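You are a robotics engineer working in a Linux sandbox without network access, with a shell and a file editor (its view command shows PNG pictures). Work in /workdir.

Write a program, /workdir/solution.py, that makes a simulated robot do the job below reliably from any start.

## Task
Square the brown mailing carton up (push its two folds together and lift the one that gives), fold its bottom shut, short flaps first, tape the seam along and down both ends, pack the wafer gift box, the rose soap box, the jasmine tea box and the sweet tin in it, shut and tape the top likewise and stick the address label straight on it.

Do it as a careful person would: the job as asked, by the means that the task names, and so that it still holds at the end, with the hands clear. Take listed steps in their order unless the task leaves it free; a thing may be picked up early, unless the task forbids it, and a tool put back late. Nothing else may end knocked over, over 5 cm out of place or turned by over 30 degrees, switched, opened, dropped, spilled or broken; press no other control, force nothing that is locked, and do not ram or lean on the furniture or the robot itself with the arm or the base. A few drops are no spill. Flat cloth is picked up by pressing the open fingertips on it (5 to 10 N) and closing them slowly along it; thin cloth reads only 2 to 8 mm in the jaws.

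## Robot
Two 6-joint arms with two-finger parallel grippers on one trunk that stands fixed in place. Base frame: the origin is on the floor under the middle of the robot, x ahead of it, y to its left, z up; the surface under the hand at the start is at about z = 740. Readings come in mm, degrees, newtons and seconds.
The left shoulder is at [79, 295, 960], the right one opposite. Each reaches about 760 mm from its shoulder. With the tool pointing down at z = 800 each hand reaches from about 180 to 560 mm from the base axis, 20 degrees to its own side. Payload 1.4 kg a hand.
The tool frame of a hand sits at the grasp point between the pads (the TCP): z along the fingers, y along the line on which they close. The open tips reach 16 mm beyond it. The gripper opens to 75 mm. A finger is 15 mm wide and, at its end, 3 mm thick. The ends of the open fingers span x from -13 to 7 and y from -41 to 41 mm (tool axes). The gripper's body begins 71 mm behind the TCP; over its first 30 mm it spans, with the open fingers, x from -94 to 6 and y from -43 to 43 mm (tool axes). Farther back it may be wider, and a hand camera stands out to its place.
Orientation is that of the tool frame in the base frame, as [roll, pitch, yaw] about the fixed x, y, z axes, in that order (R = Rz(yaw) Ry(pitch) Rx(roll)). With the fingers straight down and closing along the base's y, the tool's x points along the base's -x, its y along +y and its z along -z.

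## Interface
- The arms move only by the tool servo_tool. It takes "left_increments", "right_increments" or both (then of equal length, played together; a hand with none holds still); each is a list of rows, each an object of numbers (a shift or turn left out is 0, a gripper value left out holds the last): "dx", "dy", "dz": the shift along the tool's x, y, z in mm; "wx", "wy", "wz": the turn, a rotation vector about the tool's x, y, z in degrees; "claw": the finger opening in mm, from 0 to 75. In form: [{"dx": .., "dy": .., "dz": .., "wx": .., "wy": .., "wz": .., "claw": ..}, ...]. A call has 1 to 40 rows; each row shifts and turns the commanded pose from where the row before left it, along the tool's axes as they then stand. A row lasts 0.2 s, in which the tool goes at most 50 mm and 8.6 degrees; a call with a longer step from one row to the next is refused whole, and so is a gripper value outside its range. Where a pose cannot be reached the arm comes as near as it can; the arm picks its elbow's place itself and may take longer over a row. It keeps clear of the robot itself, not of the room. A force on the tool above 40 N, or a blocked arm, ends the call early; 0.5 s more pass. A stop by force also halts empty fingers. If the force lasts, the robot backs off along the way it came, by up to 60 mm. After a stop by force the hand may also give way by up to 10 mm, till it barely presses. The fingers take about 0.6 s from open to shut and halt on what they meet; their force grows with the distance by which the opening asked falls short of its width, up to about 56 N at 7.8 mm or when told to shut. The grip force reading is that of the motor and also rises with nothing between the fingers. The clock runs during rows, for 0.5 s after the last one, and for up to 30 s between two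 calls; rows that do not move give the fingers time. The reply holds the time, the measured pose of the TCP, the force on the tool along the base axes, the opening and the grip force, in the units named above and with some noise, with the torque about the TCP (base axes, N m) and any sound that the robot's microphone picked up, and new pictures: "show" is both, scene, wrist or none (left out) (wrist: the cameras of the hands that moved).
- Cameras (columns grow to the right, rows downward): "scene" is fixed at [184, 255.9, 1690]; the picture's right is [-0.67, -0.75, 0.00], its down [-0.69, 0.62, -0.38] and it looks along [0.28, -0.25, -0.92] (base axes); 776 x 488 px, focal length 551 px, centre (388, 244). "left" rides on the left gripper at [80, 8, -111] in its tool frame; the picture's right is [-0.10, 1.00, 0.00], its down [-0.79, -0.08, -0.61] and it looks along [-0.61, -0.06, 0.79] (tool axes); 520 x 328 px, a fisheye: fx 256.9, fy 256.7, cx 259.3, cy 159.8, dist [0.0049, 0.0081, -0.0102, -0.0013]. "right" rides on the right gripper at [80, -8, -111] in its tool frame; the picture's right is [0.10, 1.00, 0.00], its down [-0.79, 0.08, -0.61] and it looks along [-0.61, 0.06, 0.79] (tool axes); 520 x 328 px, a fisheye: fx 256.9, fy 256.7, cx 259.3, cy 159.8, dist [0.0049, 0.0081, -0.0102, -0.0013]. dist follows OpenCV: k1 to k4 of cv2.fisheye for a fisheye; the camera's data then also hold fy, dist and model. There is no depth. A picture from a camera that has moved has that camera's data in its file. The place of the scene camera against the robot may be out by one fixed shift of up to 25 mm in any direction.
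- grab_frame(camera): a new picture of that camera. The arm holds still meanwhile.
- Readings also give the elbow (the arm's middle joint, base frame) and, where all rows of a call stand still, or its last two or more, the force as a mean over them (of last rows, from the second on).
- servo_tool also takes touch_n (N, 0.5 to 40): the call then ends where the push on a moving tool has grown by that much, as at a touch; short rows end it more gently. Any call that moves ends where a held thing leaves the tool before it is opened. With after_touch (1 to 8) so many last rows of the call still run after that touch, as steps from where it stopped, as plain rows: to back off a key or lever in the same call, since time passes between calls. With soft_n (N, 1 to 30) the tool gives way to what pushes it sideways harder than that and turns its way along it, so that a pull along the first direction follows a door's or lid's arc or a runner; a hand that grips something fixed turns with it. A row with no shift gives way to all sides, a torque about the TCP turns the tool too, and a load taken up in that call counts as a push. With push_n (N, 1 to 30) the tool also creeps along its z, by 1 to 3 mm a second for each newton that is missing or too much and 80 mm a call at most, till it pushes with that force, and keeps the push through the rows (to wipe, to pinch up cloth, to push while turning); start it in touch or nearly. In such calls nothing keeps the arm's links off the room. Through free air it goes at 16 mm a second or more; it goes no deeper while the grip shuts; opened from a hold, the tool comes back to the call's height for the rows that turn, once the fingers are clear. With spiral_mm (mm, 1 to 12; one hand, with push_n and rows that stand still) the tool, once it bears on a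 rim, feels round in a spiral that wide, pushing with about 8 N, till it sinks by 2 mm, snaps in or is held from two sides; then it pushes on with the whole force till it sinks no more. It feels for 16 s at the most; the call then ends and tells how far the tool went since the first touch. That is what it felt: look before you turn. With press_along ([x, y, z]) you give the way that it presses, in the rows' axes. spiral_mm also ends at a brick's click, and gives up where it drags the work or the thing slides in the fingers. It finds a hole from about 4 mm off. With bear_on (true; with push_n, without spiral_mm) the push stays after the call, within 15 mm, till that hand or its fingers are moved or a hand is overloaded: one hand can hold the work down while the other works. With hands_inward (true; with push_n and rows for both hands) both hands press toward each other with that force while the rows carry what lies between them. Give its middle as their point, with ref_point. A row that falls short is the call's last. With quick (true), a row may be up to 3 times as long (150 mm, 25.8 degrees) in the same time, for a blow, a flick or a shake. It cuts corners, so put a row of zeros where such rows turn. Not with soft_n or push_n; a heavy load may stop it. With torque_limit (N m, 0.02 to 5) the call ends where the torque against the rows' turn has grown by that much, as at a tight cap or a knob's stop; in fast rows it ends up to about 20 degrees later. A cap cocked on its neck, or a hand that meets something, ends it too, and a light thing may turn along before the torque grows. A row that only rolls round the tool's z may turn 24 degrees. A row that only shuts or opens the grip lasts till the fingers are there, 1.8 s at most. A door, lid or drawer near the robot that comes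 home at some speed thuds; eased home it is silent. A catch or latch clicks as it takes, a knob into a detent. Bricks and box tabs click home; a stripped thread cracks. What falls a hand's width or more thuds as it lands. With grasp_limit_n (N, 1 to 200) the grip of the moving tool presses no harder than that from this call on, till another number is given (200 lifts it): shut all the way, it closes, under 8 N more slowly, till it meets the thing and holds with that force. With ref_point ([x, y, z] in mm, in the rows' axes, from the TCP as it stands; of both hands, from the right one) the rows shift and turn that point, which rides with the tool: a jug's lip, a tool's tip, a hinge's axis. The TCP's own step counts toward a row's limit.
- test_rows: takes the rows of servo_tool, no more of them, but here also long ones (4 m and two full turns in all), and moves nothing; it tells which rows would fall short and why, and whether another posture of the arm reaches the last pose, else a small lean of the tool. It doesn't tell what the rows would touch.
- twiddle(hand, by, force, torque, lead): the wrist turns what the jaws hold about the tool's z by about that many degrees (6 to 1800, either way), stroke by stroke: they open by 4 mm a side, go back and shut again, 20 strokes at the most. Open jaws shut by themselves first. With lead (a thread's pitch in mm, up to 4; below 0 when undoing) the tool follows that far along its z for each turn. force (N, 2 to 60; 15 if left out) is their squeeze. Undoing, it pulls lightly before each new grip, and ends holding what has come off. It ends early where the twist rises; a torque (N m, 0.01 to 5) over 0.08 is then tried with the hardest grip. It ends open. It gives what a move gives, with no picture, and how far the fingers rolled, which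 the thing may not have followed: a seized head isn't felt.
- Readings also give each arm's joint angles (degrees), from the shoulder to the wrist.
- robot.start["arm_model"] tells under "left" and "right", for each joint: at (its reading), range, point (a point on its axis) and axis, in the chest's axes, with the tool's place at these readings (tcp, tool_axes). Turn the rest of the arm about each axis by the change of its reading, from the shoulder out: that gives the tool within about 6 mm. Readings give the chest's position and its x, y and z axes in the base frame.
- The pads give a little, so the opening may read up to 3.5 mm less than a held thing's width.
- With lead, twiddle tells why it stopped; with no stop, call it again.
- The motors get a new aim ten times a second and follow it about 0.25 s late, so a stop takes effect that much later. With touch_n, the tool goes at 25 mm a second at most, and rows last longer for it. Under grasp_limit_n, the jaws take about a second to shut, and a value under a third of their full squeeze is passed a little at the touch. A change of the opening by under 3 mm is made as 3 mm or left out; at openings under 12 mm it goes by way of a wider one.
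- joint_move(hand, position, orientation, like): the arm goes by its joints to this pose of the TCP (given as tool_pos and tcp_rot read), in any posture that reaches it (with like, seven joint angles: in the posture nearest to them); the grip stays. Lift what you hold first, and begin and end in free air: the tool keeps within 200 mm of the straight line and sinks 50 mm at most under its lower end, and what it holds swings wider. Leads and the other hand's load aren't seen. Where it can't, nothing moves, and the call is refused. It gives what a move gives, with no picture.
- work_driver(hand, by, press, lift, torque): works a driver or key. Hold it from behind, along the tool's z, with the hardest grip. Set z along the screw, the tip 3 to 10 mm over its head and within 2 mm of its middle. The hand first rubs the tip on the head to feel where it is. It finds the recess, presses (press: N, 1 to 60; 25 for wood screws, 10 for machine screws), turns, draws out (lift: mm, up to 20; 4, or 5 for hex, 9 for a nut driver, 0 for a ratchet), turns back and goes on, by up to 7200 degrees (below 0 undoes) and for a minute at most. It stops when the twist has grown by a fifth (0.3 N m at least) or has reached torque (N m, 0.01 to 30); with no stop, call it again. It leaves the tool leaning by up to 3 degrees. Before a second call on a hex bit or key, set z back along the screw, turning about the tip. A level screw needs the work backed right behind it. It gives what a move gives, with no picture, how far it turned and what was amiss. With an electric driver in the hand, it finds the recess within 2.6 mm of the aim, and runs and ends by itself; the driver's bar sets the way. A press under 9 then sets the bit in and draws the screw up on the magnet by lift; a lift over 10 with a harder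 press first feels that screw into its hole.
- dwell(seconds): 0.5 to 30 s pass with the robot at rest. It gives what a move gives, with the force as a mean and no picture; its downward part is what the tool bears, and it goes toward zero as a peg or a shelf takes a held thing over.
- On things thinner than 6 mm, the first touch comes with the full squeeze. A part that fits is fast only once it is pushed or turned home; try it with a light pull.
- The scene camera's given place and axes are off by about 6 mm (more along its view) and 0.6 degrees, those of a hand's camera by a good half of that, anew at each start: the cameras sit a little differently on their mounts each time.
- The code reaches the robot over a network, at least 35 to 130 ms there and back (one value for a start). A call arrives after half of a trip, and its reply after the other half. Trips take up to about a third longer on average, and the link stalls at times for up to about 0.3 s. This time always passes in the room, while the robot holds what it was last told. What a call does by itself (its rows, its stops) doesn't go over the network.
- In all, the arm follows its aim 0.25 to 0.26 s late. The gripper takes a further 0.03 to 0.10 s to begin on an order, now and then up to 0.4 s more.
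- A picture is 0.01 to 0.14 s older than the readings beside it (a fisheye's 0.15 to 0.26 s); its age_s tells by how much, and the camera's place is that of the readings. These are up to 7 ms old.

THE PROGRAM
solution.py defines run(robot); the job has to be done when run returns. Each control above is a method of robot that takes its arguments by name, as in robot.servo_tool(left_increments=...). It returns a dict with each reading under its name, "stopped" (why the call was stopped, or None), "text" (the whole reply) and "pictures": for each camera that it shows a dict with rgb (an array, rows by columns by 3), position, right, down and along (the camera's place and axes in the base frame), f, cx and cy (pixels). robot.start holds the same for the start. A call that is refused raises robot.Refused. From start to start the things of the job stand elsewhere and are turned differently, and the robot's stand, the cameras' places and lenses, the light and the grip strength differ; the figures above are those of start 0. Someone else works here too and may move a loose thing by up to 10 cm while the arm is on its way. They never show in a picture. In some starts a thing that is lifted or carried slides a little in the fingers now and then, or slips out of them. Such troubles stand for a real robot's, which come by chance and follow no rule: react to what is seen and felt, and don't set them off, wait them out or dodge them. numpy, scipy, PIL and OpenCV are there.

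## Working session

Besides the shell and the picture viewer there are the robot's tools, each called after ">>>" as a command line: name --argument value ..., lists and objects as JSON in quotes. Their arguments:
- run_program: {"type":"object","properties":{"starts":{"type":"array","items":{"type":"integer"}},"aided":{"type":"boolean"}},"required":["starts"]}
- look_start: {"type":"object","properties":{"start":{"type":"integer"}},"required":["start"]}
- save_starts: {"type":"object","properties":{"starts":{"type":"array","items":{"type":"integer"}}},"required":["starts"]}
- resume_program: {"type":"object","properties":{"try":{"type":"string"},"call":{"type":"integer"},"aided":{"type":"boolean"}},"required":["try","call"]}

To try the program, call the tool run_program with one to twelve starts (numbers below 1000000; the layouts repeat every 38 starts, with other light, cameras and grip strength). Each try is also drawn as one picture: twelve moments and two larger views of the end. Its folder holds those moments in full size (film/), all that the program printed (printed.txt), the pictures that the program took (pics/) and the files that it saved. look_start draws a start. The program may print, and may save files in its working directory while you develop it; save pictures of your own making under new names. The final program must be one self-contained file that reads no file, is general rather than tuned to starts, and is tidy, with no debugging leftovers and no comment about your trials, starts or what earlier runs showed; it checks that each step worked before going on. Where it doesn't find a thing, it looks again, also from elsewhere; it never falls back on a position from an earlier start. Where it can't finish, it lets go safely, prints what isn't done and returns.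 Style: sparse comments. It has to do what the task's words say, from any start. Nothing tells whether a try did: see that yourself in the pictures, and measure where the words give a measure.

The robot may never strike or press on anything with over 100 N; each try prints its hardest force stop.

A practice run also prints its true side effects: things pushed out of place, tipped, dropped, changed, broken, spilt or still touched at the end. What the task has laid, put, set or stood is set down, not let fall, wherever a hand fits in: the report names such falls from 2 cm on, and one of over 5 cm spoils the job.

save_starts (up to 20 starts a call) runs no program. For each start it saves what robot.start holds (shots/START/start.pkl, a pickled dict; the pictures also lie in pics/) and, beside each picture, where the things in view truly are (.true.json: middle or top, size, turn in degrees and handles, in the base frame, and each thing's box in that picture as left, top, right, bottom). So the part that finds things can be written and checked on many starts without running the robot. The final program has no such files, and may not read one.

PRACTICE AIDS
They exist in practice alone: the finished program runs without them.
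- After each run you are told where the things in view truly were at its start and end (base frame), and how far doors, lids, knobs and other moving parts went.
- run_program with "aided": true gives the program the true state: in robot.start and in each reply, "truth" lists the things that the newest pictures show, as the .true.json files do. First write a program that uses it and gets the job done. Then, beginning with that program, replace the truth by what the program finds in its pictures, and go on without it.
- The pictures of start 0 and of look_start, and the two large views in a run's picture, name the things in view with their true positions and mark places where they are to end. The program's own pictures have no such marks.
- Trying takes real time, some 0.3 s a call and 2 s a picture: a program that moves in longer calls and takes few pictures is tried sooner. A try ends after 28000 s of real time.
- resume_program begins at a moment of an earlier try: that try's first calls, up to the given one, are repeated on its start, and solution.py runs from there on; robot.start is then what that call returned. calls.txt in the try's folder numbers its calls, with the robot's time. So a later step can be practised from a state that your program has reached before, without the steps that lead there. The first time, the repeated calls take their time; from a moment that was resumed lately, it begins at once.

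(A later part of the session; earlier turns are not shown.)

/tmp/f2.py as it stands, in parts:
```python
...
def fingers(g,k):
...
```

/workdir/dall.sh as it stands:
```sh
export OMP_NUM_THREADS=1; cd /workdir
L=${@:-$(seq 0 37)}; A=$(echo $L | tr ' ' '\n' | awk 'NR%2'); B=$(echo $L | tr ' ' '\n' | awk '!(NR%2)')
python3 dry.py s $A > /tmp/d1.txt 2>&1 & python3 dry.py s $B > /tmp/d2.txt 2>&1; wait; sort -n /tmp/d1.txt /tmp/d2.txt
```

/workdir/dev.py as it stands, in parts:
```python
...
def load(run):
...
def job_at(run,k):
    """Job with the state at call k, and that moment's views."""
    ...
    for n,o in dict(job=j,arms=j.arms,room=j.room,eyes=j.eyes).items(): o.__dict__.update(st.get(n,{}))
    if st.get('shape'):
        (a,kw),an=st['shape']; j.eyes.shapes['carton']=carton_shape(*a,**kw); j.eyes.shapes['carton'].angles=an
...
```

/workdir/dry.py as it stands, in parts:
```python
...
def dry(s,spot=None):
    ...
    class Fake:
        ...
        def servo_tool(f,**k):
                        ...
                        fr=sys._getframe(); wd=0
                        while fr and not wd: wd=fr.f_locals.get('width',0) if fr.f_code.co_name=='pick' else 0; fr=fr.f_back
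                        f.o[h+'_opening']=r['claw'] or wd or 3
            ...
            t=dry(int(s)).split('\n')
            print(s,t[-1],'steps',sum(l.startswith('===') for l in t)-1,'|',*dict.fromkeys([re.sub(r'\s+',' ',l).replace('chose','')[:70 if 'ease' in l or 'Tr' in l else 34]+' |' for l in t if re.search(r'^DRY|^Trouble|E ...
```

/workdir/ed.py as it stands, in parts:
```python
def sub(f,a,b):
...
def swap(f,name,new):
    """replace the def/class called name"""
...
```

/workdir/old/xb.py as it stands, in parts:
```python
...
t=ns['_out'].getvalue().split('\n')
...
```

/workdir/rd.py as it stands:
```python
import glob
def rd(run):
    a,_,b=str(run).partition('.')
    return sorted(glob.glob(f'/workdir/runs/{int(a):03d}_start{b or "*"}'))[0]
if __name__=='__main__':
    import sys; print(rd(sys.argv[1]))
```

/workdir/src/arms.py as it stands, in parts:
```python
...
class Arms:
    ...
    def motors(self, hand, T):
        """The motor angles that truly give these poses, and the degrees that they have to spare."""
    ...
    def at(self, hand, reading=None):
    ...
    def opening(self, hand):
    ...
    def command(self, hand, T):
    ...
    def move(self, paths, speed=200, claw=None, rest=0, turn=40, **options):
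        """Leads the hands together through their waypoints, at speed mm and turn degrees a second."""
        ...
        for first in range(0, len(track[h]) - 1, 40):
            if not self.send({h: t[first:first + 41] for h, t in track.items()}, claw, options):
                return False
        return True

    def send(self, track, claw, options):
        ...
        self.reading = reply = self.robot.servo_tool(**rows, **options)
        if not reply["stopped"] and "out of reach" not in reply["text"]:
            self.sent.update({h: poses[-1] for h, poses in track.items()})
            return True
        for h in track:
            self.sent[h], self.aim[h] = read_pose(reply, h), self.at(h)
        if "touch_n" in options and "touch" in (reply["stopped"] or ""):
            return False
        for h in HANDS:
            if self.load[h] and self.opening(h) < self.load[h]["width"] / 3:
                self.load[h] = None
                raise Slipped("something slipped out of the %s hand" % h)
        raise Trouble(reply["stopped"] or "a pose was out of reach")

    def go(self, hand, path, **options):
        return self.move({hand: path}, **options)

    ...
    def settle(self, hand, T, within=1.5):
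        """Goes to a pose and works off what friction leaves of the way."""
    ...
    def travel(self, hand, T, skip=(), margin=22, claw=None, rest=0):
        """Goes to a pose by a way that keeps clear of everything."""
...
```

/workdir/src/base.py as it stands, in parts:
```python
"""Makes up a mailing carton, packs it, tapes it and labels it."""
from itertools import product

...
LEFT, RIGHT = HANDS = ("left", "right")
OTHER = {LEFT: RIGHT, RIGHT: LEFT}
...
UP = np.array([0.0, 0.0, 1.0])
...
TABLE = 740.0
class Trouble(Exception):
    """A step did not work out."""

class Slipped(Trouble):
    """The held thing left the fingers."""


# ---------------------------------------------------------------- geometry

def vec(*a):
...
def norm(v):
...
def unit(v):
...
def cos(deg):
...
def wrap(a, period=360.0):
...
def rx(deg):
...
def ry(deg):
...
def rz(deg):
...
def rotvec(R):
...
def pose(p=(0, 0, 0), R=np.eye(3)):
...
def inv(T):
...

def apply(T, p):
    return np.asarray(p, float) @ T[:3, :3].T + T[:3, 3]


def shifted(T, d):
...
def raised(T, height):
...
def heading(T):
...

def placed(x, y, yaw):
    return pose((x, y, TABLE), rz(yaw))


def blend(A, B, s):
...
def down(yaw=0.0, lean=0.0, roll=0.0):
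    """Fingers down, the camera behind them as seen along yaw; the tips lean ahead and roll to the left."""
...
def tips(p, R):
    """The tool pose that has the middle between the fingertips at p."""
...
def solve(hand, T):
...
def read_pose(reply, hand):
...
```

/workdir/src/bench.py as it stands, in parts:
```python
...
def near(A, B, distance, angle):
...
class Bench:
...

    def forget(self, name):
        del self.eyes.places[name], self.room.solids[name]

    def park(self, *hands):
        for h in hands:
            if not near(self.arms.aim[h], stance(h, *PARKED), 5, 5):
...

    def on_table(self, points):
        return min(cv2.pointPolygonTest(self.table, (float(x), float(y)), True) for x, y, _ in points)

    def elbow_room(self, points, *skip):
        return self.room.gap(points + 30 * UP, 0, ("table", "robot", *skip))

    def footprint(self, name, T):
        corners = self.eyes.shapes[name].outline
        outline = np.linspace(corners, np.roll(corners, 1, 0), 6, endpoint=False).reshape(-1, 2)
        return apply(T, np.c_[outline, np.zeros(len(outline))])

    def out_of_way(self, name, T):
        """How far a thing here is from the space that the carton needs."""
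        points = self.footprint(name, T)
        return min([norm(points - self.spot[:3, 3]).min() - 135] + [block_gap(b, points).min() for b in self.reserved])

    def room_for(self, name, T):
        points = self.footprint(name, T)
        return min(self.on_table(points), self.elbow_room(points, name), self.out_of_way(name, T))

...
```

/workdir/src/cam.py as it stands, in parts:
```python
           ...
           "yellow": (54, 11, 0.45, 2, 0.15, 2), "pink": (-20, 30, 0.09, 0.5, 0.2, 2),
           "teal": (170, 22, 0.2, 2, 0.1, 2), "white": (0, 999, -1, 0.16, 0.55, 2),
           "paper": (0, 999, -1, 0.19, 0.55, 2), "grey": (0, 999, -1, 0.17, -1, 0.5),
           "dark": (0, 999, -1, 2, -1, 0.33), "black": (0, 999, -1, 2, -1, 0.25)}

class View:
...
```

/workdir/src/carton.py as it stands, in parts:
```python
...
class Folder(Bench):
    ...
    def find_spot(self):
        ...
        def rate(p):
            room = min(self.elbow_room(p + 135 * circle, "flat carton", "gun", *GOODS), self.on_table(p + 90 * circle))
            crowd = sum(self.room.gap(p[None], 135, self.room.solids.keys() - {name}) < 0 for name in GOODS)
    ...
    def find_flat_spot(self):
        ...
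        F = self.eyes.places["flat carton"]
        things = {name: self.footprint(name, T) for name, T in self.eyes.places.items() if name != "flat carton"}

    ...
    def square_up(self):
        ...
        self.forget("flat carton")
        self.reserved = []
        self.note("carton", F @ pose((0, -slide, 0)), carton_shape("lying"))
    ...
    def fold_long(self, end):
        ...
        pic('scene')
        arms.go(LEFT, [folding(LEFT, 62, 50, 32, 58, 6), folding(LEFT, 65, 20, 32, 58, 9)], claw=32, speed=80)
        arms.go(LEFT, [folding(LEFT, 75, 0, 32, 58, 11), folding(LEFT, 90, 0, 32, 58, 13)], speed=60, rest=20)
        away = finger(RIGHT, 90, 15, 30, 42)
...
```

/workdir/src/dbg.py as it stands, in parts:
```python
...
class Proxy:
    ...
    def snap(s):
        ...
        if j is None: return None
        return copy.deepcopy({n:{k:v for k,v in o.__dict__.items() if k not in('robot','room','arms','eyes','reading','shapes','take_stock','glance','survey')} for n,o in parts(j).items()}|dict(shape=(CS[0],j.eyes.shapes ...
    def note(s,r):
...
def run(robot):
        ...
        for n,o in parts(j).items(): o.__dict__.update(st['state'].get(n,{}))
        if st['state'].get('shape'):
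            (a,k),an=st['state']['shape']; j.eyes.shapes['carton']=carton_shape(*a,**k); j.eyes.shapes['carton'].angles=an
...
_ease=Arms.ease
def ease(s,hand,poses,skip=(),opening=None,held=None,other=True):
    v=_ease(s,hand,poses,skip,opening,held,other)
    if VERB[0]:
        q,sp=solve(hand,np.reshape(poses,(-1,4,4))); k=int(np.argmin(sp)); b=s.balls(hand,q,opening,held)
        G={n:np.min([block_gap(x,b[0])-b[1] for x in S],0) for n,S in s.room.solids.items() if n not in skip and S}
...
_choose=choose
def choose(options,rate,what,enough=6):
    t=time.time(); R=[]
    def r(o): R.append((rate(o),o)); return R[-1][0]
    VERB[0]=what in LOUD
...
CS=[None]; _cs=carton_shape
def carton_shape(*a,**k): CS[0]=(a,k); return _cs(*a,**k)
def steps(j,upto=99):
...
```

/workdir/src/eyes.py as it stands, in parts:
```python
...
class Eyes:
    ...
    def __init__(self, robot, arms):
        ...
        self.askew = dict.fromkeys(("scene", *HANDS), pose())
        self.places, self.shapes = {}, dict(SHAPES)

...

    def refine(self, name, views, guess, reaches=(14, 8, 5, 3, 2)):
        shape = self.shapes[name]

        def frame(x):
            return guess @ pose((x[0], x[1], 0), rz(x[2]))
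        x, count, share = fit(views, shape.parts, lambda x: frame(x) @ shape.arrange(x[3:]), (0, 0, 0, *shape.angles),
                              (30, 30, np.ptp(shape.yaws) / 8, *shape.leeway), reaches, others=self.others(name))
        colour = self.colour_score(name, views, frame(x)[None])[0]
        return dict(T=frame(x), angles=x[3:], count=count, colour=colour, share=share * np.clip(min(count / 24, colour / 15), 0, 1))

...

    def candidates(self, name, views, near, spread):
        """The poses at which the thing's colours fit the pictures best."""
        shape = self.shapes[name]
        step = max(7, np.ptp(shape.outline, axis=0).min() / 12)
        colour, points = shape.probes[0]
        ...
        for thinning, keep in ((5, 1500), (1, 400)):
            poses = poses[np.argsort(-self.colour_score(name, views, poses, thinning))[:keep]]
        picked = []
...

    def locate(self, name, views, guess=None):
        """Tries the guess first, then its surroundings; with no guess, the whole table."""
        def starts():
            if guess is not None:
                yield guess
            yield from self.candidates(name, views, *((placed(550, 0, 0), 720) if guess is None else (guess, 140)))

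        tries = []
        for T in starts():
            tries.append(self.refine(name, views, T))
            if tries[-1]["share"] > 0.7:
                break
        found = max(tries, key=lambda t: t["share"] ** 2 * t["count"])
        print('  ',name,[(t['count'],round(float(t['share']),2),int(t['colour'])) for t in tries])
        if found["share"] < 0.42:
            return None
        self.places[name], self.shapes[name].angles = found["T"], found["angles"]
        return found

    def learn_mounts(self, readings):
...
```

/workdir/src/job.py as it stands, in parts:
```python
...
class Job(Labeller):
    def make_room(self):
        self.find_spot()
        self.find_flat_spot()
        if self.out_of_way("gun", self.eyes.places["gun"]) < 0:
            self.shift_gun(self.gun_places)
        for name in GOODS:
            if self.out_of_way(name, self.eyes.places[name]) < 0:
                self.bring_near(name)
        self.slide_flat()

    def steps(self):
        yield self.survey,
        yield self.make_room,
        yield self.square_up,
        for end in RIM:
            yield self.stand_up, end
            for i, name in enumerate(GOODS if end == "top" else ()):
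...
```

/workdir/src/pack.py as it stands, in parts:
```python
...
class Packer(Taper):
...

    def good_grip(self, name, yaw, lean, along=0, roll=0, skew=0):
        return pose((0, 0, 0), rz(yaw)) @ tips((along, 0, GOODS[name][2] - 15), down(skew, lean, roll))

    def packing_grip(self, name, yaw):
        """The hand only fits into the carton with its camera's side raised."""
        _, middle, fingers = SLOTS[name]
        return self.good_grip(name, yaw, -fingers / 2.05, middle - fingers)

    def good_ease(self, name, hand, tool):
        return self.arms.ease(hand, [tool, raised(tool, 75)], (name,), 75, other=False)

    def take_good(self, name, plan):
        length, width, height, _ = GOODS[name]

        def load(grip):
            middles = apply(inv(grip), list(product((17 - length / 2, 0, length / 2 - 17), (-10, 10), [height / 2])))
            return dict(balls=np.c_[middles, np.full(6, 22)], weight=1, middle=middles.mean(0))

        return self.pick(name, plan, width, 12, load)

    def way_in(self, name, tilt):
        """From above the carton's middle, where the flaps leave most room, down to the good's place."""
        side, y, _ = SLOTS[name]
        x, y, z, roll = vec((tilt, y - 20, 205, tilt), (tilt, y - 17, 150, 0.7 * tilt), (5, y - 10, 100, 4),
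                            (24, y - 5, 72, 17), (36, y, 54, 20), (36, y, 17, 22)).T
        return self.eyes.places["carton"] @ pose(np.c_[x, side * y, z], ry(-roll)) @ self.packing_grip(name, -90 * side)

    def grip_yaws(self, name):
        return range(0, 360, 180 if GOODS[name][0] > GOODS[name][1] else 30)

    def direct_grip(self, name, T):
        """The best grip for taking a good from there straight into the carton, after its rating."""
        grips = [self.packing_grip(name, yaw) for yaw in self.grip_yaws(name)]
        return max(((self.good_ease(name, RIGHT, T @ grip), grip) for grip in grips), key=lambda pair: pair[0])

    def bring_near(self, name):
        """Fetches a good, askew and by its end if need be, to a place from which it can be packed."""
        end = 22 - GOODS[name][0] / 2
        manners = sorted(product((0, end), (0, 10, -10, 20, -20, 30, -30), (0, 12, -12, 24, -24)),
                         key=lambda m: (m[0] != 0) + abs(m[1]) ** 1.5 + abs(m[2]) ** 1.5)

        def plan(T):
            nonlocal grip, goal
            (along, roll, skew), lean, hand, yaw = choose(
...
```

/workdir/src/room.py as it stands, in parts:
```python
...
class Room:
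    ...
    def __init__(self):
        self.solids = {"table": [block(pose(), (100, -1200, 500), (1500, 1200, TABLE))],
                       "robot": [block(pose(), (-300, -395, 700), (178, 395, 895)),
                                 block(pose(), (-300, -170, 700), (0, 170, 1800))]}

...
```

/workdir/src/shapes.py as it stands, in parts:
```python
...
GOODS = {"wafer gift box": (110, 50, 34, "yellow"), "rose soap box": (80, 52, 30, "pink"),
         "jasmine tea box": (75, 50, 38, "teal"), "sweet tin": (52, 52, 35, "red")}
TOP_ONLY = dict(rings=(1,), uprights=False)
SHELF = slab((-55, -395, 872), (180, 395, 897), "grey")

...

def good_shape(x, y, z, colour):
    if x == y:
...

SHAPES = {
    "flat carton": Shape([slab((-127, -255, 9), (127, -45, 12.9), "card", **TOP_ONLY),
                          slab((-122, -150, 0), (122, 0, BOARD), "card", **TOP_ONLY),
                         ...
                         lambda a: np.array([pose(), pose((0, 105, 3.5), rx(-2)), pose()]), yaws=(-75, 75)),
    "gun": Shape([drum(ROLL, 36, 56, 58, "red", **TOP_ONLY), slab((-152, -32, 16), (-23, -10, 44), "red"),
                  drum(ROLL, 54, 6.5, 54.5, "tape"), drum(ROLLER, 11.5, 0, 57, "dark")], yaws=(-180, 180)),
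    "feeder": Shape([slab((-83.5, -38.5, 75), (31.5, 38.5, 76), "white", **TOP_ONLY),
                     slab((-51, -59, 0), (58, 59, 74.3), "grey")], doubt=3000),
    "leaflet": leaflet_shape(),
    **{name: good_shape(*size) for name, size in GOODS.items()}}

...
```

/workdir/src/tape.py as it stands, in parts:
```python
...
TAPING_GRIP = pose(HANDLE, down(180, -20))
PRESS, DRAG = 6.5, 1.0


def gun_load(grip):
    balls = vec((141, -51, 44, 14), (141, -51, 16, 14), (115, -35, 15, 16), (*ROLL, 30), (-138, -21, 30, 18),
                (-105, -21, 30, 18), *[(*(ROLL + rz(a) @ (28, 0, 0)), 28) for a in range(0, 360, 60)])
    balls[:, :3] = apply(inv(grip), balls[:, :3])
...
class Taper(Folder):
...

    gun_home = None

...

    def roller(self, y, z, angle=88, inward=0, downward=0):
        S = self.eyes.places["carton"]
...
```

```bash
cd /workdir; cat > /tmp/e.py <<'E'
from dev import *
import re
A={}
for run in ('58.27','58.18','58.32','57.1','60.13','58.5','58.6','58.29','57.0','57.35','59.8','59.9'):
    T=open(rd(run)+'/out.txt').read()
    print(run,[(m[0][:4],m[1],m[2]) for m in re.findall(r'^   (wafer gift box|rose soap box|jasmine tea box|sweet tin|gun) \[\((\d+), ([\d.]+)',T,re.M) if float(m[2])<.6])
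    j,V=job_at(run,5); L=load(run)
    vs=[V['scene']]+[j.eyes.view(h,L[k]) for k in(1,2,3,4) for h in HANDS]
    for n in [*GOODS,'gun']:
      for v in vs:
        P=apply(j.eyes.places[n],list(product(range(-16,17,4),range(-16,17,4),[GOODS[n][2]])) if n!='gun' else list(product(range(20,53,4),range(-9,24,4),[58]))); px=v.project(P); ok=sample(v.clear,px)>.9
        if ok.sum()>70: h=sample(v.hsv,np.round(px[ok])); h[:,0]=wrap(h[:,0]-90)+90; A.setdefault(n,[]).append(np.median(h,0)*(1,100,100))
for n,a in A.items(): print(n,len(a),np.int_(np.percentile(a,[3,15,50,85,97],axis=0).T).tolist())
E
python3 - < /tmp/e.py
```

```text
58.27 [('wafe', '21', '0.0'), ('swee', '11', '0.19'), ('swee', '10', '0.16'), ('swee', '9', '0.13'), ('swee', '9', '0.13'), ('swee', '11', '0.19'), ('swee', '11', '0.19')]
58.18 [('jasm', '26', '0.46'), ('swee', '15', '0.36'), ('swee', '17', '0.45')]
58.32 [('gun', '83', '0.47'), ('gun', '81', '0.49')]
57.1 [('gun', '82', '0.52'), ('rose', '41', '0.54'), ('jasm', '41', '0.59'), ('swee', '21', '0.45'), ('swee', '13', '0.26')]
60.13 [('wafe', '218', '0.54'), ('jasm', '39', '0.57'), ('jasm', '35', '0.51')]
58.5 [('rose', '102', '0.43'), ('swee', '34', '0.29')]
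58.6 []
58.29 [('gun', '96', '0.5'), ('gun', '106', '0.53')]
57.0 []
57.35 []
59.8 []
59.9 []
wafer gift box 77 [[51, 52, 55, 58, 61], [52, 62, 70, 80, 84], [78, 81, 89, 99, 107]]
rose soap box 65 [[-33, -25, -18, -15, -12], [13, 17, 27, 29, 30], [86, 88, 97, 109, 112]]
jasmine tea box 60 [[163, 165, 168, 171, 172], [23, 25, 28, 32, 34], [67, 71, 76, 81, 88]]
sweet tin 70 [[4, 6, 7, 7, 8], [46, 50, 54, 59, 62], [80, 83, 89, 95, 101]]
gun 57 [[3, 3, 3, 6, 7], [61, 67, 73, 74, 75], [63, 66, 71, 76, 83]]
```

```bash
cd /workdir; cp -r src /tmp/src_058; cat > /tmp/e.py <<'E'
from ed import *
swap('base','apply','''
def apply(T, p):
    return np.asarray(p, float) @ T[..., :3, :3].swapaxes(-1, -2) + (T[..., None, :3, 3] if T.ndim > 2 else T[:3, 3])
''')
swap('base','placed','''
def placed(x, y, yaw):
    return pose(np.stack(np.broadcast_arrays(x, y, TABLE), -1), rz(yaw))
''')
sub('base','''class Slipped(Trouble):
    """The held thing left the fingers."""


''','')
sub('base','from itertools import product','from contextlib import suppress\nfrom itertools import product')
sub('cam','"teal": (170, 22, 0.2, 2, 0.1, 2), ','"teal": (170, 22, 0.14, 2, 0.1, 2), ')
sub('cam','"black": (0, 999, -1, 2, -1, 0.25)}','"black": (0, 999, -1, 2, -1, 0.25),\n           "shiny red": (9, 15, 0.27, 2, 0.15, 2)}')
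sub('room','''(178, 395, 895)),
''','''(166, 395, 862)),
                                 *(block(pose((60, y, 0)), (-50, -50, 800), (48, 50, 915)) for y in (-300, 300)),
''')
swap('arms','balls','''
    def balls(self, hand, q=None, opening=None):
        on_tool = hand_balls(hand, self.opening(hand) if opening is None else opening)
        if self.load[hand]:
            on_tool = np.vstack([on_tool, self.load[hand]["balls"]])
        return arm_balls(hand, solve(hand, self.at(hand))[0] if q is None else q, on_tool)
''')
swap('arms','ease','''
    def ease(self, hand, poses, skip=(), opening=None, other=True):
        """How comfortably a hand takes a path, or each of many: spare degrees, or half the spare millimetres."""
        poses = np.array(poses, ndmin=3)
        paths = poses.reshape(-1, *poses.shape[-3:])
        spare = self.motors(hand, paths)[1].min(-1)
        able = spare > -6
        if able.any():
            balls = self.balls(hand, solve(hand, paths[able])[0], opening)
            gap = self.room.gap(*balls, skip)
            if other:
                gap = np.minimum(gap, balls_gap(balls, self.balls(OTHER[hand])) - 10)
            spare[able] = np.minimum(spare[able], gap.min(-1) / 2)
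        return spare.reshape(poses.shape[:-3])[()]
''')
sub('dbg','''def ease(s,hand,poses,skip=(),opening=None,held=None,other=True):
    v=_ease(s,hand,poses,skip,opening,held,other)
    if VERB[0]:''','''def ease(s,hand,poses,skip=(),opening=None,other=True):
    v=_ease(s,hand,poses,skip,opening,other)
    if VERB[0] and np.ndim(v)==0:''')
sub('dbg','s.balls(hand,q,opening,held)','s.balls(hand,q,opening)')
sub('arms','''        if not reply["stopped"] and "out of reach" not in reply["text"]:
            self.sent.update({h: poses[-1] for h, poses in track.items()})
            return True
        for h in track:
            self.sent[h], self.aim[h] = read_pose(reply, h), self.at(h)
        if "touch_n" in options and "touch" in (reply["stopped"] or ""):
            return False
        for h in HANDS:
            if self.load[h] and self.opening(h) < self.load[h]["width"] / 3:
                self.load[h] = None
                raise Slipped("something slipped out of the %s hand" % h)
        raise Trouble(reply["stopped"] or "a pose was out of reach")
''','''        self.sent.update({h: poses[-1] for h, poses in track.items()})
        cut_short = reply["stopped"] or "out of reach" in reply["text"] and "a pose was out of reach"
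        if cut_short:
            for h in HANDS:
                self.sent[h], self.aim[h] = read_pose(reply, h), self.at(h)
        for h, load in self.load.items():
            if load and (self.opening(h) < load["width"] - 12 or "(%s hand): the held thing left" % h in reply["text"]):
                self.load[h] = None
                raise Trouble("the %s slipped out of the fingers" % load["name"])
        if cut_short:
            raise Trouble(cut_short)
''')
sub('arms','''            if not self.send({h: t[first:first + 41] for h, t in track.items()}, claw, options):
                return False
        return True
''','''            self.send({h: t[first:first + 41] for h, t in track.items()}, claw, options)
''')
sub('arms','        return self.move({hand: path}, **options)','        self.move({hand: path}, **options)')
sub('arms','''

def choose(''','''
    def jump(self, hand, T):
        """Goes by the joints, which also makes the commanded pose certain again."""
        C = self.command(hand, T)
        with suppress(self.robot.Refused):
            angles = Rotation.from_matrix(C[:3, :3]).as_euler("xyz", degrees=True)
            self.reading = self.robot.joint_move(hand=hand, position=C[:3, 3].tolist(), orientation=angles.tolist())
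            self.sent[hand], self.aim[hand] = C, T
            if self.reading["stopped"]:
                self.sent[hand], self.aim[hand] = read_pose(self.reading, hand), self.at(hand)


def worry(ease, enough=6):
    """A cost that grows as the ease falls short."""
    return np.where(ease > -4, (np.maximum(enough - ease, 0) / 5) ** 2, np.inf)


def choose(''')

# shapes
sub('shapes','(52, 52, 35, "red")','(52, 52, 35, "shiny red")')
sub('shapes','SHELF = slab((-55, -395, 872), (180, 395, 897), "grey")','BEAM = slab((-70, -420, 810), (180, 400, 865), "grey")')
sub('eyes','SHELF','BEAM')
swap('shapes','good_shape','''
class Loose(Shape):
    """A thing that can be picked up, lying turned by R. Let go when turned by onward, it falls toward its proper face."""

    def __init__(self, parts, R, onward, balls, weight, squeeze, **search):
        def resting(R):
            return pose(-UP * min((part.corners @ R[2]).min() for part in parts), R)

        self.lie, self.weight, self.squeeze = resting(R), weight, squeeze
        super().__init__(parts, lambda angles: np.array([self.lie] * len(parts)), **search)
        self.tipped = None if onward is None else resting(onward) @ inv(self.lie)
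        self.balls = np.c_[apply(self.lie, balls[:, :3]), balls[:, 3]]
        self.width, self.holds, self.turns = None, [], (0, 180)

    def load(self, grip):
        return dict(grip=grip, width=self.width, weight=self.weight, middle=apply(inv(grip), self.balls[:, :3].mean(0)),
                    balls=np.c_[apply(inv(grip), self.balls[:, :3]), self.balls[:, 3]])


def good_lies(x, y, z, colour):
    part = drum((0, 0), x / 2, -z / 2, z / 2, colour) if x == y else slab((-x / 2, -y / 2, -z / 2), (x / 2, y / 2, z / 2), colour)
    balls = vec(*product((17 - x / 2, 0, x / 2 - 17), (-10, 10), [0], [22]))
    for R, onward in [(rx(0), None), (rx(90), rx(42)), (rx(90) @ rz(90), rx(52) @ rz(90))][:3 - (x == y)]:
        is_round = x == y and onward is None
        shape = Loose([part], R, onward, balls, 1, 11 if colour == "teal" else 22, yaws=(0, 1) if is_round else (-90, 90))
        length, shape.width, height = np.abs(R) @ (x, y, z)
        shape.holds = [(0, 0, height - 15), (22 - length / 2, 0, height - 15)][:1 + (length > 60)]
        shape.turns = range(0, 360, 30 if is_round else 180)
        yield shape


def gun_lies():
    parts = [drum(ROLL, 54, 6.5, 54.5, "tape"), drum(ROLL, 36, 56, 58, "red", **TOP_ONLY),
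             slab((-152, -32, 16), (-23, -10, 44), "red"), drum(ROLLER, 11.5, 0, 57, "dark")]
    balls = vec((141, -51, 44, 14), (141, -51, 16, 14), (115, -35, 15, 16), (*ROLL, 30), (-138, -21, 30, 18),
                (-105, -21, 30, 18), (-70, -21, 30, 18), *[(*(ROLL + rz(a) @ (28, 0, 0)), 28) for a in range(0, 360, 60)])
    on_back, on_front = ry(-21.8) @ rx(-90), ry(-6) @ rx(90)
    for R, onward in ((rx(0), None), (on_back, rx(45) @ on_back), (on_front, rx(-45) @ on_front), (rx(180), rx(-14) @ on_back)):
        shape = Loose(parts, R, onward, balls, 4.5, 200, yaws=(-180, 180), doubt=2500)
        shape.width, shape.holds = np.abs(R[1]) @ (0, 22, 28), [apply(shape.lie, HANDLE) - 14 * UP]
        yield shape
''')
E
echo
```

```text
(no output)
```

```bash
cd /workdir; python3 - < /tmp/e.py && cat > /tmp/e.py <<'E'
from ed import *
sub('shapes','''    parts = [drum(ROLL, 54, 6.5, 54.5, "tape"), drum(ROLL, 36, 56, 58, "red", **TOP_ONLY),
''','''    parts = [drum(ROLL, 36, 56, 58, "red", **TOP_ONLY), drum(ROLL, 54, 6.5, 54.5, "tape"),
''')
sub('shapes','Loose(parts, R, onward, balls, 4.5, 200, yaws=(-180, 180), doubt=2500)','Loose(parts[int(abs(R[2, 2]) < 0.5):], R, onward, balls, 4.5, 200, yaws=(-180, 180), doubt=900)')
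sub('shapes','[apply(shape.lie, HANDLE) - 14 * UP]','[apply(shape.lie, HANDLE) + (4, 0, -13)]')
sub('shapes','''SHAPES = {
''','''LIES = {"gun": list(gun_lies()), **{name: list(good_lies(*size)) for name, size in GOODS.items()}}
SHAPES = {
''')
sub('shapes','''    "gun": Shape([drum(ROLL, 36, 56, 58, "red", **TOP_ONLY), slab((-152, -32, 16), (-23, -10, 44), "red"),
                  drum(ROLL, 54, 6.5, 54.5, "tape"), drum(ROLLER, 11.5, 0, 57, "dark")], yaws=(-180, 180)),
''','')
sub('shapes','**{name: good_shape(*size) for name, size in GOODS.items()}}','**{name: lies[0] for name, lies in LIES.items()}}')
sub('eyes','self.places, self.shapes = {}, dict(SHAPES)','self.places, self.shapes, self.doubts = {}, dict(SHAPES), {}')
sub('eyes','''    def refine(self, name, views, guess, reaches=(14, 8, 5, 3, 2)):
        shape = self.shapes[name]

''','''    def refine(self, name, shape, views, guess):
''')
sub('eyes','*shape.leeway), reaches, others','*shape.leeway), others')
sub('eyes','''        colour = self.colour_score(name, views, frame(x)[None])[0]
        return dict(T=frame(x), angles''','''        colour = self.colour_score(shape, views, frame(x)[None])[0]
        return dict(T=frame(x), shape=shape, angles''')
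swap('eyes','colour_score','''
    def colour_score(self, shape, views, poses, thinning=1):
        return sum(view.evidence(colour, apply(poses, points[::thinning])).sum(1) for view in views for colour, points in shape.probes)
''')
sub('eyes','''    def candidates(self, name, views, near, spread):
        """The poses at which the thing's colours fit the pictures best."""
        shape = self.shapes[name]
''','''    def candidates(self, name, shape, views, near, spread):
        """The poses at which the thing's colours fit the pictures best."""
''')
sub('eyes','-self.colour_score(name, views, poses, thinning)','-self.colour_score(shape, views, poses, thinning)')
swap('eyes','locate','''
    def locate(self, name, views, guess=None):
        """Tries the guess first, then its surroundings; with no guess, the whole table. Of shapes in doubt, the best wins."""
        shapes = self.doubts.get(name) or [self.shapes[name]]
        tries = [] if guess is None else [self.refine(name, shape, views, guess) for shape in shapes]
        if not any(t["share"] > 0.7 for t in tries):
            for shape in shapes:
                for T in self.candidates(name, shape, views, *((placed(550, 0, 0), 720) if guess is None else (guess, 140))):
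                    tries.append(self.refine(name, shape, views, T))
                    if tries[-1]["share"] > 0.7:
                        break
        found = max(tries, key=lambda t: t["share"] ** 2 * t["count"])
        print('  ',name,[(t['count'],round(float(t['share']),2),int(t['colour']),shapes.index(t['shape'])) for t in sorted(tries,key=lambda t:-t["share"]**2*t["count"])[:3]],np.int_(found['T'][:2,3]),int(heading(found['T'])),np.int_(found['angles']))
        if found["share"] < 0.42:
            return None
        self.places[name], self.shapes[name], self.doubts[name] = found["T"], found["shape"], None
        self.shapes[name].angles = found["angles"]
        return found
''')
swap('bench','note','''
    def note(self, name, T, *shapes):
        """Remembers a thing's place, with its likeliest shape first."""
        if shapes:
            self.eyes.shapes[name], self.eyes.doubts[name] = shapes[0], shapes
        self.eyes.places[name], self.room.solids[name] = T, self.eyes.shapes[name].blocks(T)
''')
swap('bench','forget','''
    def forget(self, name):
        del self.eyes.places[name], self.room.solids[name]
        self.eyes.doubts[name] = LIES.get(name)
''')
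swap('bench','on_table','''
    def on_table(self, points):
        inward = unit(np.roll(self.table, -1, 0) - self.table)[:, ::-1] * (-1, 1)
        return (points[..., :2] @ inward.T - (self.table * inward).sum(1)).min((-1, -2))
''')
swap('bench','footprint','''
    def footprint(self, name, T):
        corners = self.eyes.shapes[name].outline
        outline = np.vstack([np.linspace(a, b, int(norm(b - a) / 30) + 1, endpoint=False)
                             for a, b in zip(corners, np.roll(corners, 1, 0))] + [corners.mean(0)])
        return apply(T, np.c_[outline, np.zeros(len(outline))])
''')
sub('bench','''        return min([norm(points - self.spot[:3, 3]).min() - 135] + [block_gap(b, points).min() for b in self.reserved])''',
'''        return np.min([norm(points - self.spot[:3, 3]) - 135] + [block_gap(b, points) for b in self.reserved], (0, -1))''')
sub('bench','return min(self.on_table(points), self.elbow_room(points, name), self.out_of_way(name, T))','return np.min([self.on_table(points), self.elbow_room(points, name), self.out_of_way(name, T)], 0)')
swap('bench','pick','''
    def gape(self, name):
        return min(self.eyes.shapes[name].width + 34, 75)

    def grip_ease(self, name, hand, tools):
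        return self.arms.ease(hand, np.stack([tools, raised(tools, 70)], -3), (name,), self.gape(name), other=False)

    def pick(self, name, plan, alone=True):
        """For the thing's place, plan gives the hand, its grip in the thing's frame, and how far to lift."""
        arms = self.arms
        for _ in range(5):
            planned, shape = self.eyes.places[name], self.eyes.shapes[name]
            hand, grip, lift = plan(planned)
            if alone:
                self.park(OTHER[hand])
            arms.travel(hand, raised(planned @ grip, 70), claw=75, rest=1)
            seen = self.look(name, ("scene", hand))
            if not near(seen, planned, 20, 10) or self.eyes.shapes[name] is not shape:
                continue
            if not near(arms.aim[hand], planned @ grip, 75, 5):
                arms.travel(hand, raised(seen @ grip, 70))
            arms.go(hand, raised(seen @ grip, 42), claw=self.gape(name), speed=100)
            arms.settle(hand, seen @ grip, 2.5)
            if near(arms.at(hand), seen @ grip, 7, 6) and -5 < arms.grip(hand, 0, grasp_limit_n=shape.squeeze) - shape.width < 12:
                arms.load[hand] = dict(shape.load(grip), name=name, taken=seen)
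                self.homes.setdefault(name, seen)
                self.forget(name)
                arms.go(hand, raised(seen @ grip, lift), speed=100)
                return hand
            arms.grip(hand, 75)
            arms.go(hand, raised(seen @ grip, 70), speed=100)
            self.look(name, ("scene", hand))
        raise Trouble("the %s cannot be gripped" % name)
''')
swap('bench','put','''
    def put(self, hand, T, drag=False):
        arms, load = self.arms, self.arms.load[hand]
        name, goal = load["name"], T @ load["grip"]
        if drag:
            arms.go(hand, raised(goal, 6), speed=60, turn=25)
        else:
            arms.travel(hand, raised(goal, 60))
            arms.settle(hand, raised(goal, 14), 4)
        arms.load[hand] = None
        arms.go(hand, raised(arms.aim[hand], -7 if drag else -15), speed=50, rest=1)
        arms.grip(hand, self.gape(name))
        if T[2, 2] > 0.99:
            self.note(name, T, self.eyes.shapes[name])
            return arms.go(hand, raised(goal, 70), speed=150)
        clear = goal @ pose(-45 * UP)
        arms.go(hand, [clear, raised(clear, 110)], speed=80)
        self.park(hand)

    def grips(self, name, askew=False):
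        """Grips in the thing's frame that keep clear of it, with what speaks against each."""
        shape = self.eyes.shapes[name]
        slants = [(-30, -20, -10, 0, 10, 20, 30), (-24, -12, 0, 12, 24)] if askew else [[0], [0]]
        hold, turn, lean, roll, skew = np.array(list(product(range(len(shape.holds)), shape.turns, (-15, 0, 12, 25, 38, 50), *slants))).T
        grips = tips(np.array(shape.holds)[hold], down(skew + turn * (hold == 0), lean, roll))
        grips = pose(R=rz(turn * (hold > 0))) @ grips
        balls = hand_balls(RIGHT, self.gape(name))
        clear = np.min([block_gap(b, apply(grips, balls[:, :3])) - balls[:, 3] for b in shape.blocks(pose())], (0, -1)) > -3
        return grips[clear], (0.3 * hold + np.abs(lean - 12) / 200 + 1.5 * askew + (roll ** 2 + skew ** 2) / 900)[clear]

    def plan_shift(self, name, T, wanted):
        """The first of the cheapest series of regrips that ends at a wanted place, or that tips a fallen thing over."""
        tipped = self.eyes.shapes[name].tipped
        places = placed(*np.mgrid[100:700:35, -700:560:35, 0:360:15].reshape(3, -1))
        crowded = worry(self.room_for(name, places) / 3 - (4 if tipped is None else 10), 5)
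        places, crowded = places[crowded < np.inf], crowded[crowded < np.inf]
        if tipped is None:
            places, crowded = np.vstack([places, [self.homes.get(name, T)]]), np.r_[crowded, 3]
            to_go = crowded + wanted(places)
        else:
            places, crowded, to_go = np.vstack([places, places @ tipped]), np.r_[crowded, crowded], np.r_[crowded + np.inf, crowded]
        ways = [(h, grip, cost, worry(self.grip_ease(name, h, places @ grip))) for h in HANDS for grip, cost in zip(*self.grips(name))]
        for _, _, cost, strain in ways * 3:
            to_go = np.minimum(to_go, crowded + strain + 1 + cost + (strain + to_go).min())
        far = norm(places[:, :2, 3] - T[:2, 3]) + 1.5 * norm(rotvec(T[:3, :3].T @ places[:, :3, :3]))
        to_go += far / 1500
        moves = [(cost + worry(self.grip_ease(name, h, T @ grip)) + strain + to_go, places, h, grip, False) for h, grip, cost, strain in ways]
        close = (far < 130) & (places[:, 2, 2] > 0.99)
        grips, costs = self.grips(name, askew=True)
        for h in HANDS if close.any() else ():
            first = costs + worry(self.grip_ease(name, h, T @ grips))
            moves += [(first[k] + worry(self.grip_ease(name, h, places[close] @ grips[k])) + to_go[close], places[close], h, grips[k], True)
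                      for k in np.argsort(first)[:25]]
        totals, places, hand, grip, drag = min(moves, key=lambda move: move[0].min())
        print('   shift', name, hand, 'drag' * drag, 'cost %.1f' % totals.min(), np.int_(T[:2, 3]), int(heading(T)), '->', np.int_(places[totals.argmin()][:2, 3]), int(heading(places[totals.argmin()])), 'z', grip[:3, 2])
        if totals.min() == np.inf:
            raise Trouble("no room or reach to move the " + name)
        return hand, grip, places[totals.argmin()], drag

    def bring(self, name, wanted, enough=0.7):
        """Moves a thing till it lies on its proper face at a place that costs little. Grips that are askew only drag it."""
        def plan(T):
            hand, grip, *move[:] = self.plan_shift(name, T, wanted)
            return hand, grip, 6 if move[1] else 60

        move = []
        for moves in range(7):
            T = self.look(name)
            if self.eyes.shapes[name].tipped is None and wanted(T[None])[0] < enough + 0.6 * moves:
                return
            self.put(self.pick(name, plan), *move)
        raise Trouble("the %s cannot be brought to its place" % name)
''')
sub('bench','self.reserved = []','self.reserved, self.homes = [], {}')
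# tape
swap('tape','gun_load','')
sub('tape','PRESS, DRAG = 6.5, 1.0\n\n\n\n\n','PRESS, DRAG = 6.5, 1.0\n\n\n')
s=open('src/tape.py').read(); a=s.index('    gun_home = None'); b=s.index('    def roller(self')
open('src/tape.py','w').write(s[:a]+'''    def gun_cost(self, T):
        """How badly the gun lies here for the grip that taping needs."""
        return worry(self.grip_ease("gun", RIGHT, raised(T @ TAPING_GRIP, 8)), 10) / 4 + worry(self.out_of_way("gun", T), 0)

    def return_gun(self):
        def cost(T):
            miss = inv(self.homes["gun"]) @ T
            return np.where((norm(miss[:, :3, 3]) < 20) & (miss[:, 0, 0] > cos(10)), 0, np.inf)

        if "gun" in self.homes:
            self.bring("gun", cost)

    def take_gun(self):
        def plan(T):
            if self.gun_cost(T) == np.inf:
                raise Trouble("the tape gun has been moved")
            return RIGHT, TAPING_GRIP, 60

        self.pick("gun", plan, alone=False)

'''+s[b:])
# pack
s=open('src/pack.py').read(); a=s.index('    def good_grip'); 
open('src/pack.py','w').write(s[:a]+'''    def packing_grip(self, name, yaw):
        """The hand only fits into the carton with its camera's side raised."""
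        _, middle, fingers = SLOTS[name]
        return pose(R=rz(yaw)) @ tips((middle - fingers, 0, GOODS[name][2] - 15), down(0, -fingers / 2.05))

    def packing_eases(self, name, T):
        return self.grip_ease(name, RIGHT, T[..., None, :, :] @ self.packing_grip(name, LIES[name][0].turns))

    def good_cost(self, name, T):
        """How badly a good lies here for being taken straight into the carton."""
        return worry(self.packing_eases(name, T).max(-1))

    def way_in(self, name, tilt):
        """From above the carton's middle, where the flaps leave most room, down to the good's place."""
        side, y, _ = SLOTS[name]
        x, y, z, roll = vec((tilt, y - 20, 205, tilt), (tilt, y - 17, 150, 0.7 * tilt), (5, y - 10, 100, 4),
                            (24, y - 5, 72, 17), (36, y, 54, 20), (36, y, 17, 22)).T
        return self.eyes.places["carton"] @ pose(np.c_[x, side * y, z], ry(-roll)) @ self.packing_grip(name, -90 * side)

    def pack(self, name):
        def plan(T):
            eases = self.packing_eases(name, T)
            if eases.max() < -4:
                raise Trouble("the %s has been moved" % name)
            return RIGHT, self.packing_grip(name, LIES[name][0].turns[eases.argmax()]), 60

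        arms = self.arms
        self.carton()
        tilt = choose((8, 14, 20), lambda t: arms.ease(RIGHT, self.way_in(name, t), ("carton",)), "reach into the carton")
        self.bring(name, lambda T: self.good_cost(name, T))
        self.pick(name, plan)
        path = self.way_in(name, tilt)
        arms.travel(RIGHT, path[0])
        arms.go(RIGHT, path[1:-1], speed=90)
        arms.go(RIGHT, path[-1], speed=60, rest=1)
        print('   at', (inv(self.eyes.places["carton"]) @ arms.at(RIGHT))[:3, 3], 'for', (inv(self.eyes.places["carton"]) @ path[-1])[:3, 3])
        pic('scene', RIGHT)
        arms.load[RIGHT] = None
        arms.grip(RIGHT, GOODS[name][1] + 7)
        arms.go(RIGHT, path[-2::-1], speed=120)
''')
swap('job','make_room','''
    def make_room(self):
        def cost(T):
            later = self.gun_cost(T) if name == "gun" else self.good_cost(name, T)
            return worry(self.out_of_way(name, T), 0) + np.minimum(later, 0.6)

        self.find_spot()
        self.find_flat_spot()
        for name in LIES:
            if name not in self.eyes.places or self.out_of_way(name, self.eyes.places[name]) < -2:
                self.bring(name, cost)
        self.slide_flat()

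    def ready_gun(self):
        self.bring("gun", self.gun_cost)
''')
sub('carton','''[folding(LEFT, 62, 50, 32, 58, 6), folding(LEFT, 65, 20, 32, 58, 9)], claw=32, speed=80)
        arms.go(LEFT, [folding(LEFT, 75, 0, 32, 58, 11), folding(LEFT, 90, 0, 32, 58, 13)], speed=60, rest=20)''',
'''[folding(LEFT, 62, 50, 32, 54, 6), folding(LEFT, 72, 20, 32, 52, 9)], claw=32, speed=80)
        arms.go(LEFT, [folding(LEFT, 80, 0, 42, 53, 11), folding(LEFT, 90, 0, 42, 53, 13)], claw=42, speed=60, rest=20)''')
sub('carton','''            room = min(self.elbow_room(p + 135 * circle, "flat carton", "gun", *GOODS)''','''            room = min(self.elbow_room(p + 135 * circle, "flat carton", *LIES)''')
sub('dbg',"'shapes','take_stock','glance','survey')} for n,o in parts(j).items()}|dict(shape=(CS[0],","'shapes','doubts','take_stock','glance','survey')} for n,o in parts(j).items()}|dict(lies={n:LIES[n].index(j.eyes.shapes[n]) for n in LIES},doubts=[n for n in LIES if len(j.eyes.doubts.get(n) or ())>1],shape=(j.eyes.shapes['carton'].made,")
sub('dbg','def carton_shape(*a,**k): CS[0]=(a,k); return _cs(*a,**k)','def carton_shape(*a,**k): s=_cs(*a,**k); s.made=(a,k); return s')
sub('dbg',"        if st['state'].get('shape'):","        j.eyes.shapes.update({n:LIES[n][i] for n,i in st['state'].get('lies',{}).items()}); j.eyes.doubts.update({n:LIES[n] for n in LIES if n in st['state'].get('doubts',()) or n not in j.eyes.places})\n        if st['state'].get('shape'):")
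open('src/x.py','w').write('def main(j): WATCH.extend(GOODS); steps(j,99)\n')
s=open('dev.py').read().replace("    if st.get('shape'):","    j.eyes.shapes.update({n:LIES[n][i] for n,i in st.get('lies',{}).items()})\n    if st.get('shape'):"); open('dev.py','w').write(s)
s=open('dry.py').read().replace("wd=fr.f_locals.get('width',0) if","wd=fr.f_locals['shape'].width if").replace("|^      ease \\w+ -|","|^      ease \\w+ -|shift.*(drag|cost ([3-9]|inf))|").replace("[:70 if 'ease' in l or 'Tr' in l else 34]","[:70 if 'ease' in l or 'Tr' in l or 'shift' in l else 34]"); open('dry.py','w').write(s)
E
python3 - < /tmp/e.py && python3 xb.py && export OMP_NUM_THREADS=1 && time python3 dry.py 32 | grep -v '^===' | cut -c1-140
```

```text
   chose slide the carton 20.0 (0 0 8) (1, 0.0s)
   chose get at the folds 5.2 {'left': (0, 22, 0), 'right': (0, 16, 0)} (1, 0.0s)
level {'left': np.float64(-9.557175039714366), 'right': np.float64(-7.952079717364768)} gave 106.75997375308873
   chose stand the carton up 16.0 (0 25 45 left) (2, 0.0s)
   shift gun right  cost 0.1 [ 431 -402] -4 -> [ 380 -350] 45 z [ 0.2  0.  -1. ]
   chose fold the short flaps 8.1 10 (1, 0.0s)
   chose fold the long flaps 7.5 (60 50 5) (2, 0.0s)
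   chose brace the carton 27.3 0 (1, 0.0s)
runs 18
   chose turn the carton 10.3 (64.0 -70.0 -46.0 46.0 78.8) (1, 0.0s)
   chose turn the carton 7.0 (0.0 -44.0 -44.0 20.0 108.8) (1, 0.0s)
   chose brace the carton 27.3 0 (1, 0.0s)
runs 18
   chose turn the carton over 14.9 ((30 -10 0) 0 170) (2, 0.0s)
   chose stand the carton up 24.3 (0 25 45 left) (2, 0.0s)
   chose reach into the carton 9.6 8 (1, 0.0s)
   shift wafer gift box left  cost 0.6 [616 277] -63 -> [ 310 -210] -45 z [ 0.6  0.  -0.8]
   at [26.3 40.3 53.8] for [23.  39.1 49.1]
   chose reach into the carton 7.7 8 (1, 0.0s)
   shift rose soap box right  cost 2.7 [606  22] -172 -> [ 520 -385] -120 z [-0.6  0.  -0.8]
   at [ 27.5 -44.6  49.9] for [ 24.6 -43.5  45.3]
   chose turn the carton 9.5 (82.53767779197437 -57.462322208025626 -40.0 40.0 78.8) (2, 0.0s)
   chose turn the carton 12.9 (0.0 -50.0 -34.0 32.537677791974374 108.8) (3, 0.0s)
   chose reach into the carton 11.4 8 (1, 0.0s)
   shift jasmine tea box right  cost 0.2 [ 590 -148] 50 -> [ 520 -385] 59 z [ 0.4  0.  -0.9]
   at [24.8 43.  57.5] for [21.6 41.7 52.7]
   chose reach into the carton 9.5 8 (1, 0.0s)
   at [ 25.7 -44.4  54.4] for [ 22.7 -43.5  49.9]
   chose fold the short flaps 14.3 10 (1, 0.0s)
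   chose fold the long flaps 7.5 (60 50 5) (2, 0.0s)
   chose brace the carton 25.9 0 (1, 0.0s)
runs 18
   chose turn the carton 18.2 (64.0 -70.0 -46.0 46.0 78.8) (1, 0.0s)
   chose turn the carton 17.9 (0.0 -44.0 -44.0 20.0 108.8) (1, 0.0s)
   chose brace the carton 25.9 0 (1, 0.0s)
runs 18
   chose take the label 10.3 (45 -30) (5, 0.0s)
   chose take the label 10.3 (45 -30) (5, 0.0s)
   shift gun right  cost 3.1 [ 380 -350] 45 -> [ 431 -402] -4 z [ 0.2  0.  -1. ]
spot [410. -50.]
['#420 bring/put r t 849.8 [ 378 -420  844] e [ 2 -1  2] F [ 0.5  0.3 -0.2] op 56.0']
real	0m33.721s
user	0m33.276s
sys	0m0.433s
```

```bash
cd /workdir; cat >> dev.py <<'E'
def gaps(j,h,n=4):
    b=j.arms.balls(h); G=[(float(g.min()),name,int(g.argmin())) for name,S in j.room.solids.items() for g in [np.min([block_gap(x,b[0])-b[1] for x in S],0)]]
    return [(round(g),name,i) for g,name,i in sorted(G)[:n]], np.int_(solve(h,j.arms.at(h))[0])
E
cat > /tmp/e.py <<'E'
from dev import *
L=load('58.32')
for k in (258,259,260,262,263,264,265):
    j,_=job_at('58.32',k); print(k,gaps(j,'left',3),np.int_(j.arms.at('left')[:3,3]),np.int_(solve('left',j.arms.sent['left'])[0]),L[k]['left_joint angles'])
E
python3 - < /tmp/e.py; sh dall.sh
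```

```text
258 ([(0, 'rose soap box', 11), (5, 'table', 0), (11, 'carton', 24)], array([-25,  70,  46,  31,  88, -18])) [601  28 764] [-25  67  51  28  89 -19] [25.8, 67.7, 0.0, 51.8, 27.6, 90.7, 19.7]
259 ([(-6, 'table', 26), (12, 'carton', 24), (35, 'robot', 39)], array([-25,  70,  45,  32,  89, -18])) [602  27 768] [-25  67  51  28  89 -19] [25.8, 67.6, 0.0, 51.0, 28.4, 90.5, 19.7]
260 ([(11, 'carton', 24), (37, 'robot', 39), (49, 'table', 25)], array([-25,  68,  35,  43,  88, -18])) [604  27 824] [-25  64  42  39  89 -19] [25.7, 65.7, 0.0, 41.9, 39.6, 90.7, 19.6]
262 ([(5, 'table', 25), (41, 'robot', 39), (44, 'gun', 29)], array([-65,  65,  52,  31,  86,  -5])) [ 305 -236  782] [-66  63  54  29  87  -7] [66.6, 63.3, 0.0, 55.2, 29.4, 93.0, 7.1]
263 ([(3, 'table', 25), (41, 'robot', 39), (42, 'gun', 29)], array([-66,  65,  52,  30,  86,  -5])) [ 303 -239  780] [-67  63  55  27  86  -7] [66.9, 63.2, 0.0, 55.7, 28.2, 93.4, 7.2]
264 ([(27, 'table', 10), (42, 'robot', 33), (66, 'carton', 6)], array([-66,  64,  55,  28,  86,  -5])) [ 303 -239  780] [-67  62  58  26  86  -8] [67.0, 62.3, 0.0, 58.1, 26.0, 93.6, 7.3]
265 ([(26, 'table', 10), (42, 'robot', 24), (66, 'carton', 6)], array([-66,  63,  56,  26,  86,  -5])) [ 303 -239  778] [-67  64  59  25  86  -8] [67.0, 61.9, 0.0, 59.5, 24.2, 93.6, 7.4]
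Still running in the background as job /tmp/bash_jobs.1000/99f83bc8bc3d (pid 9723).
```

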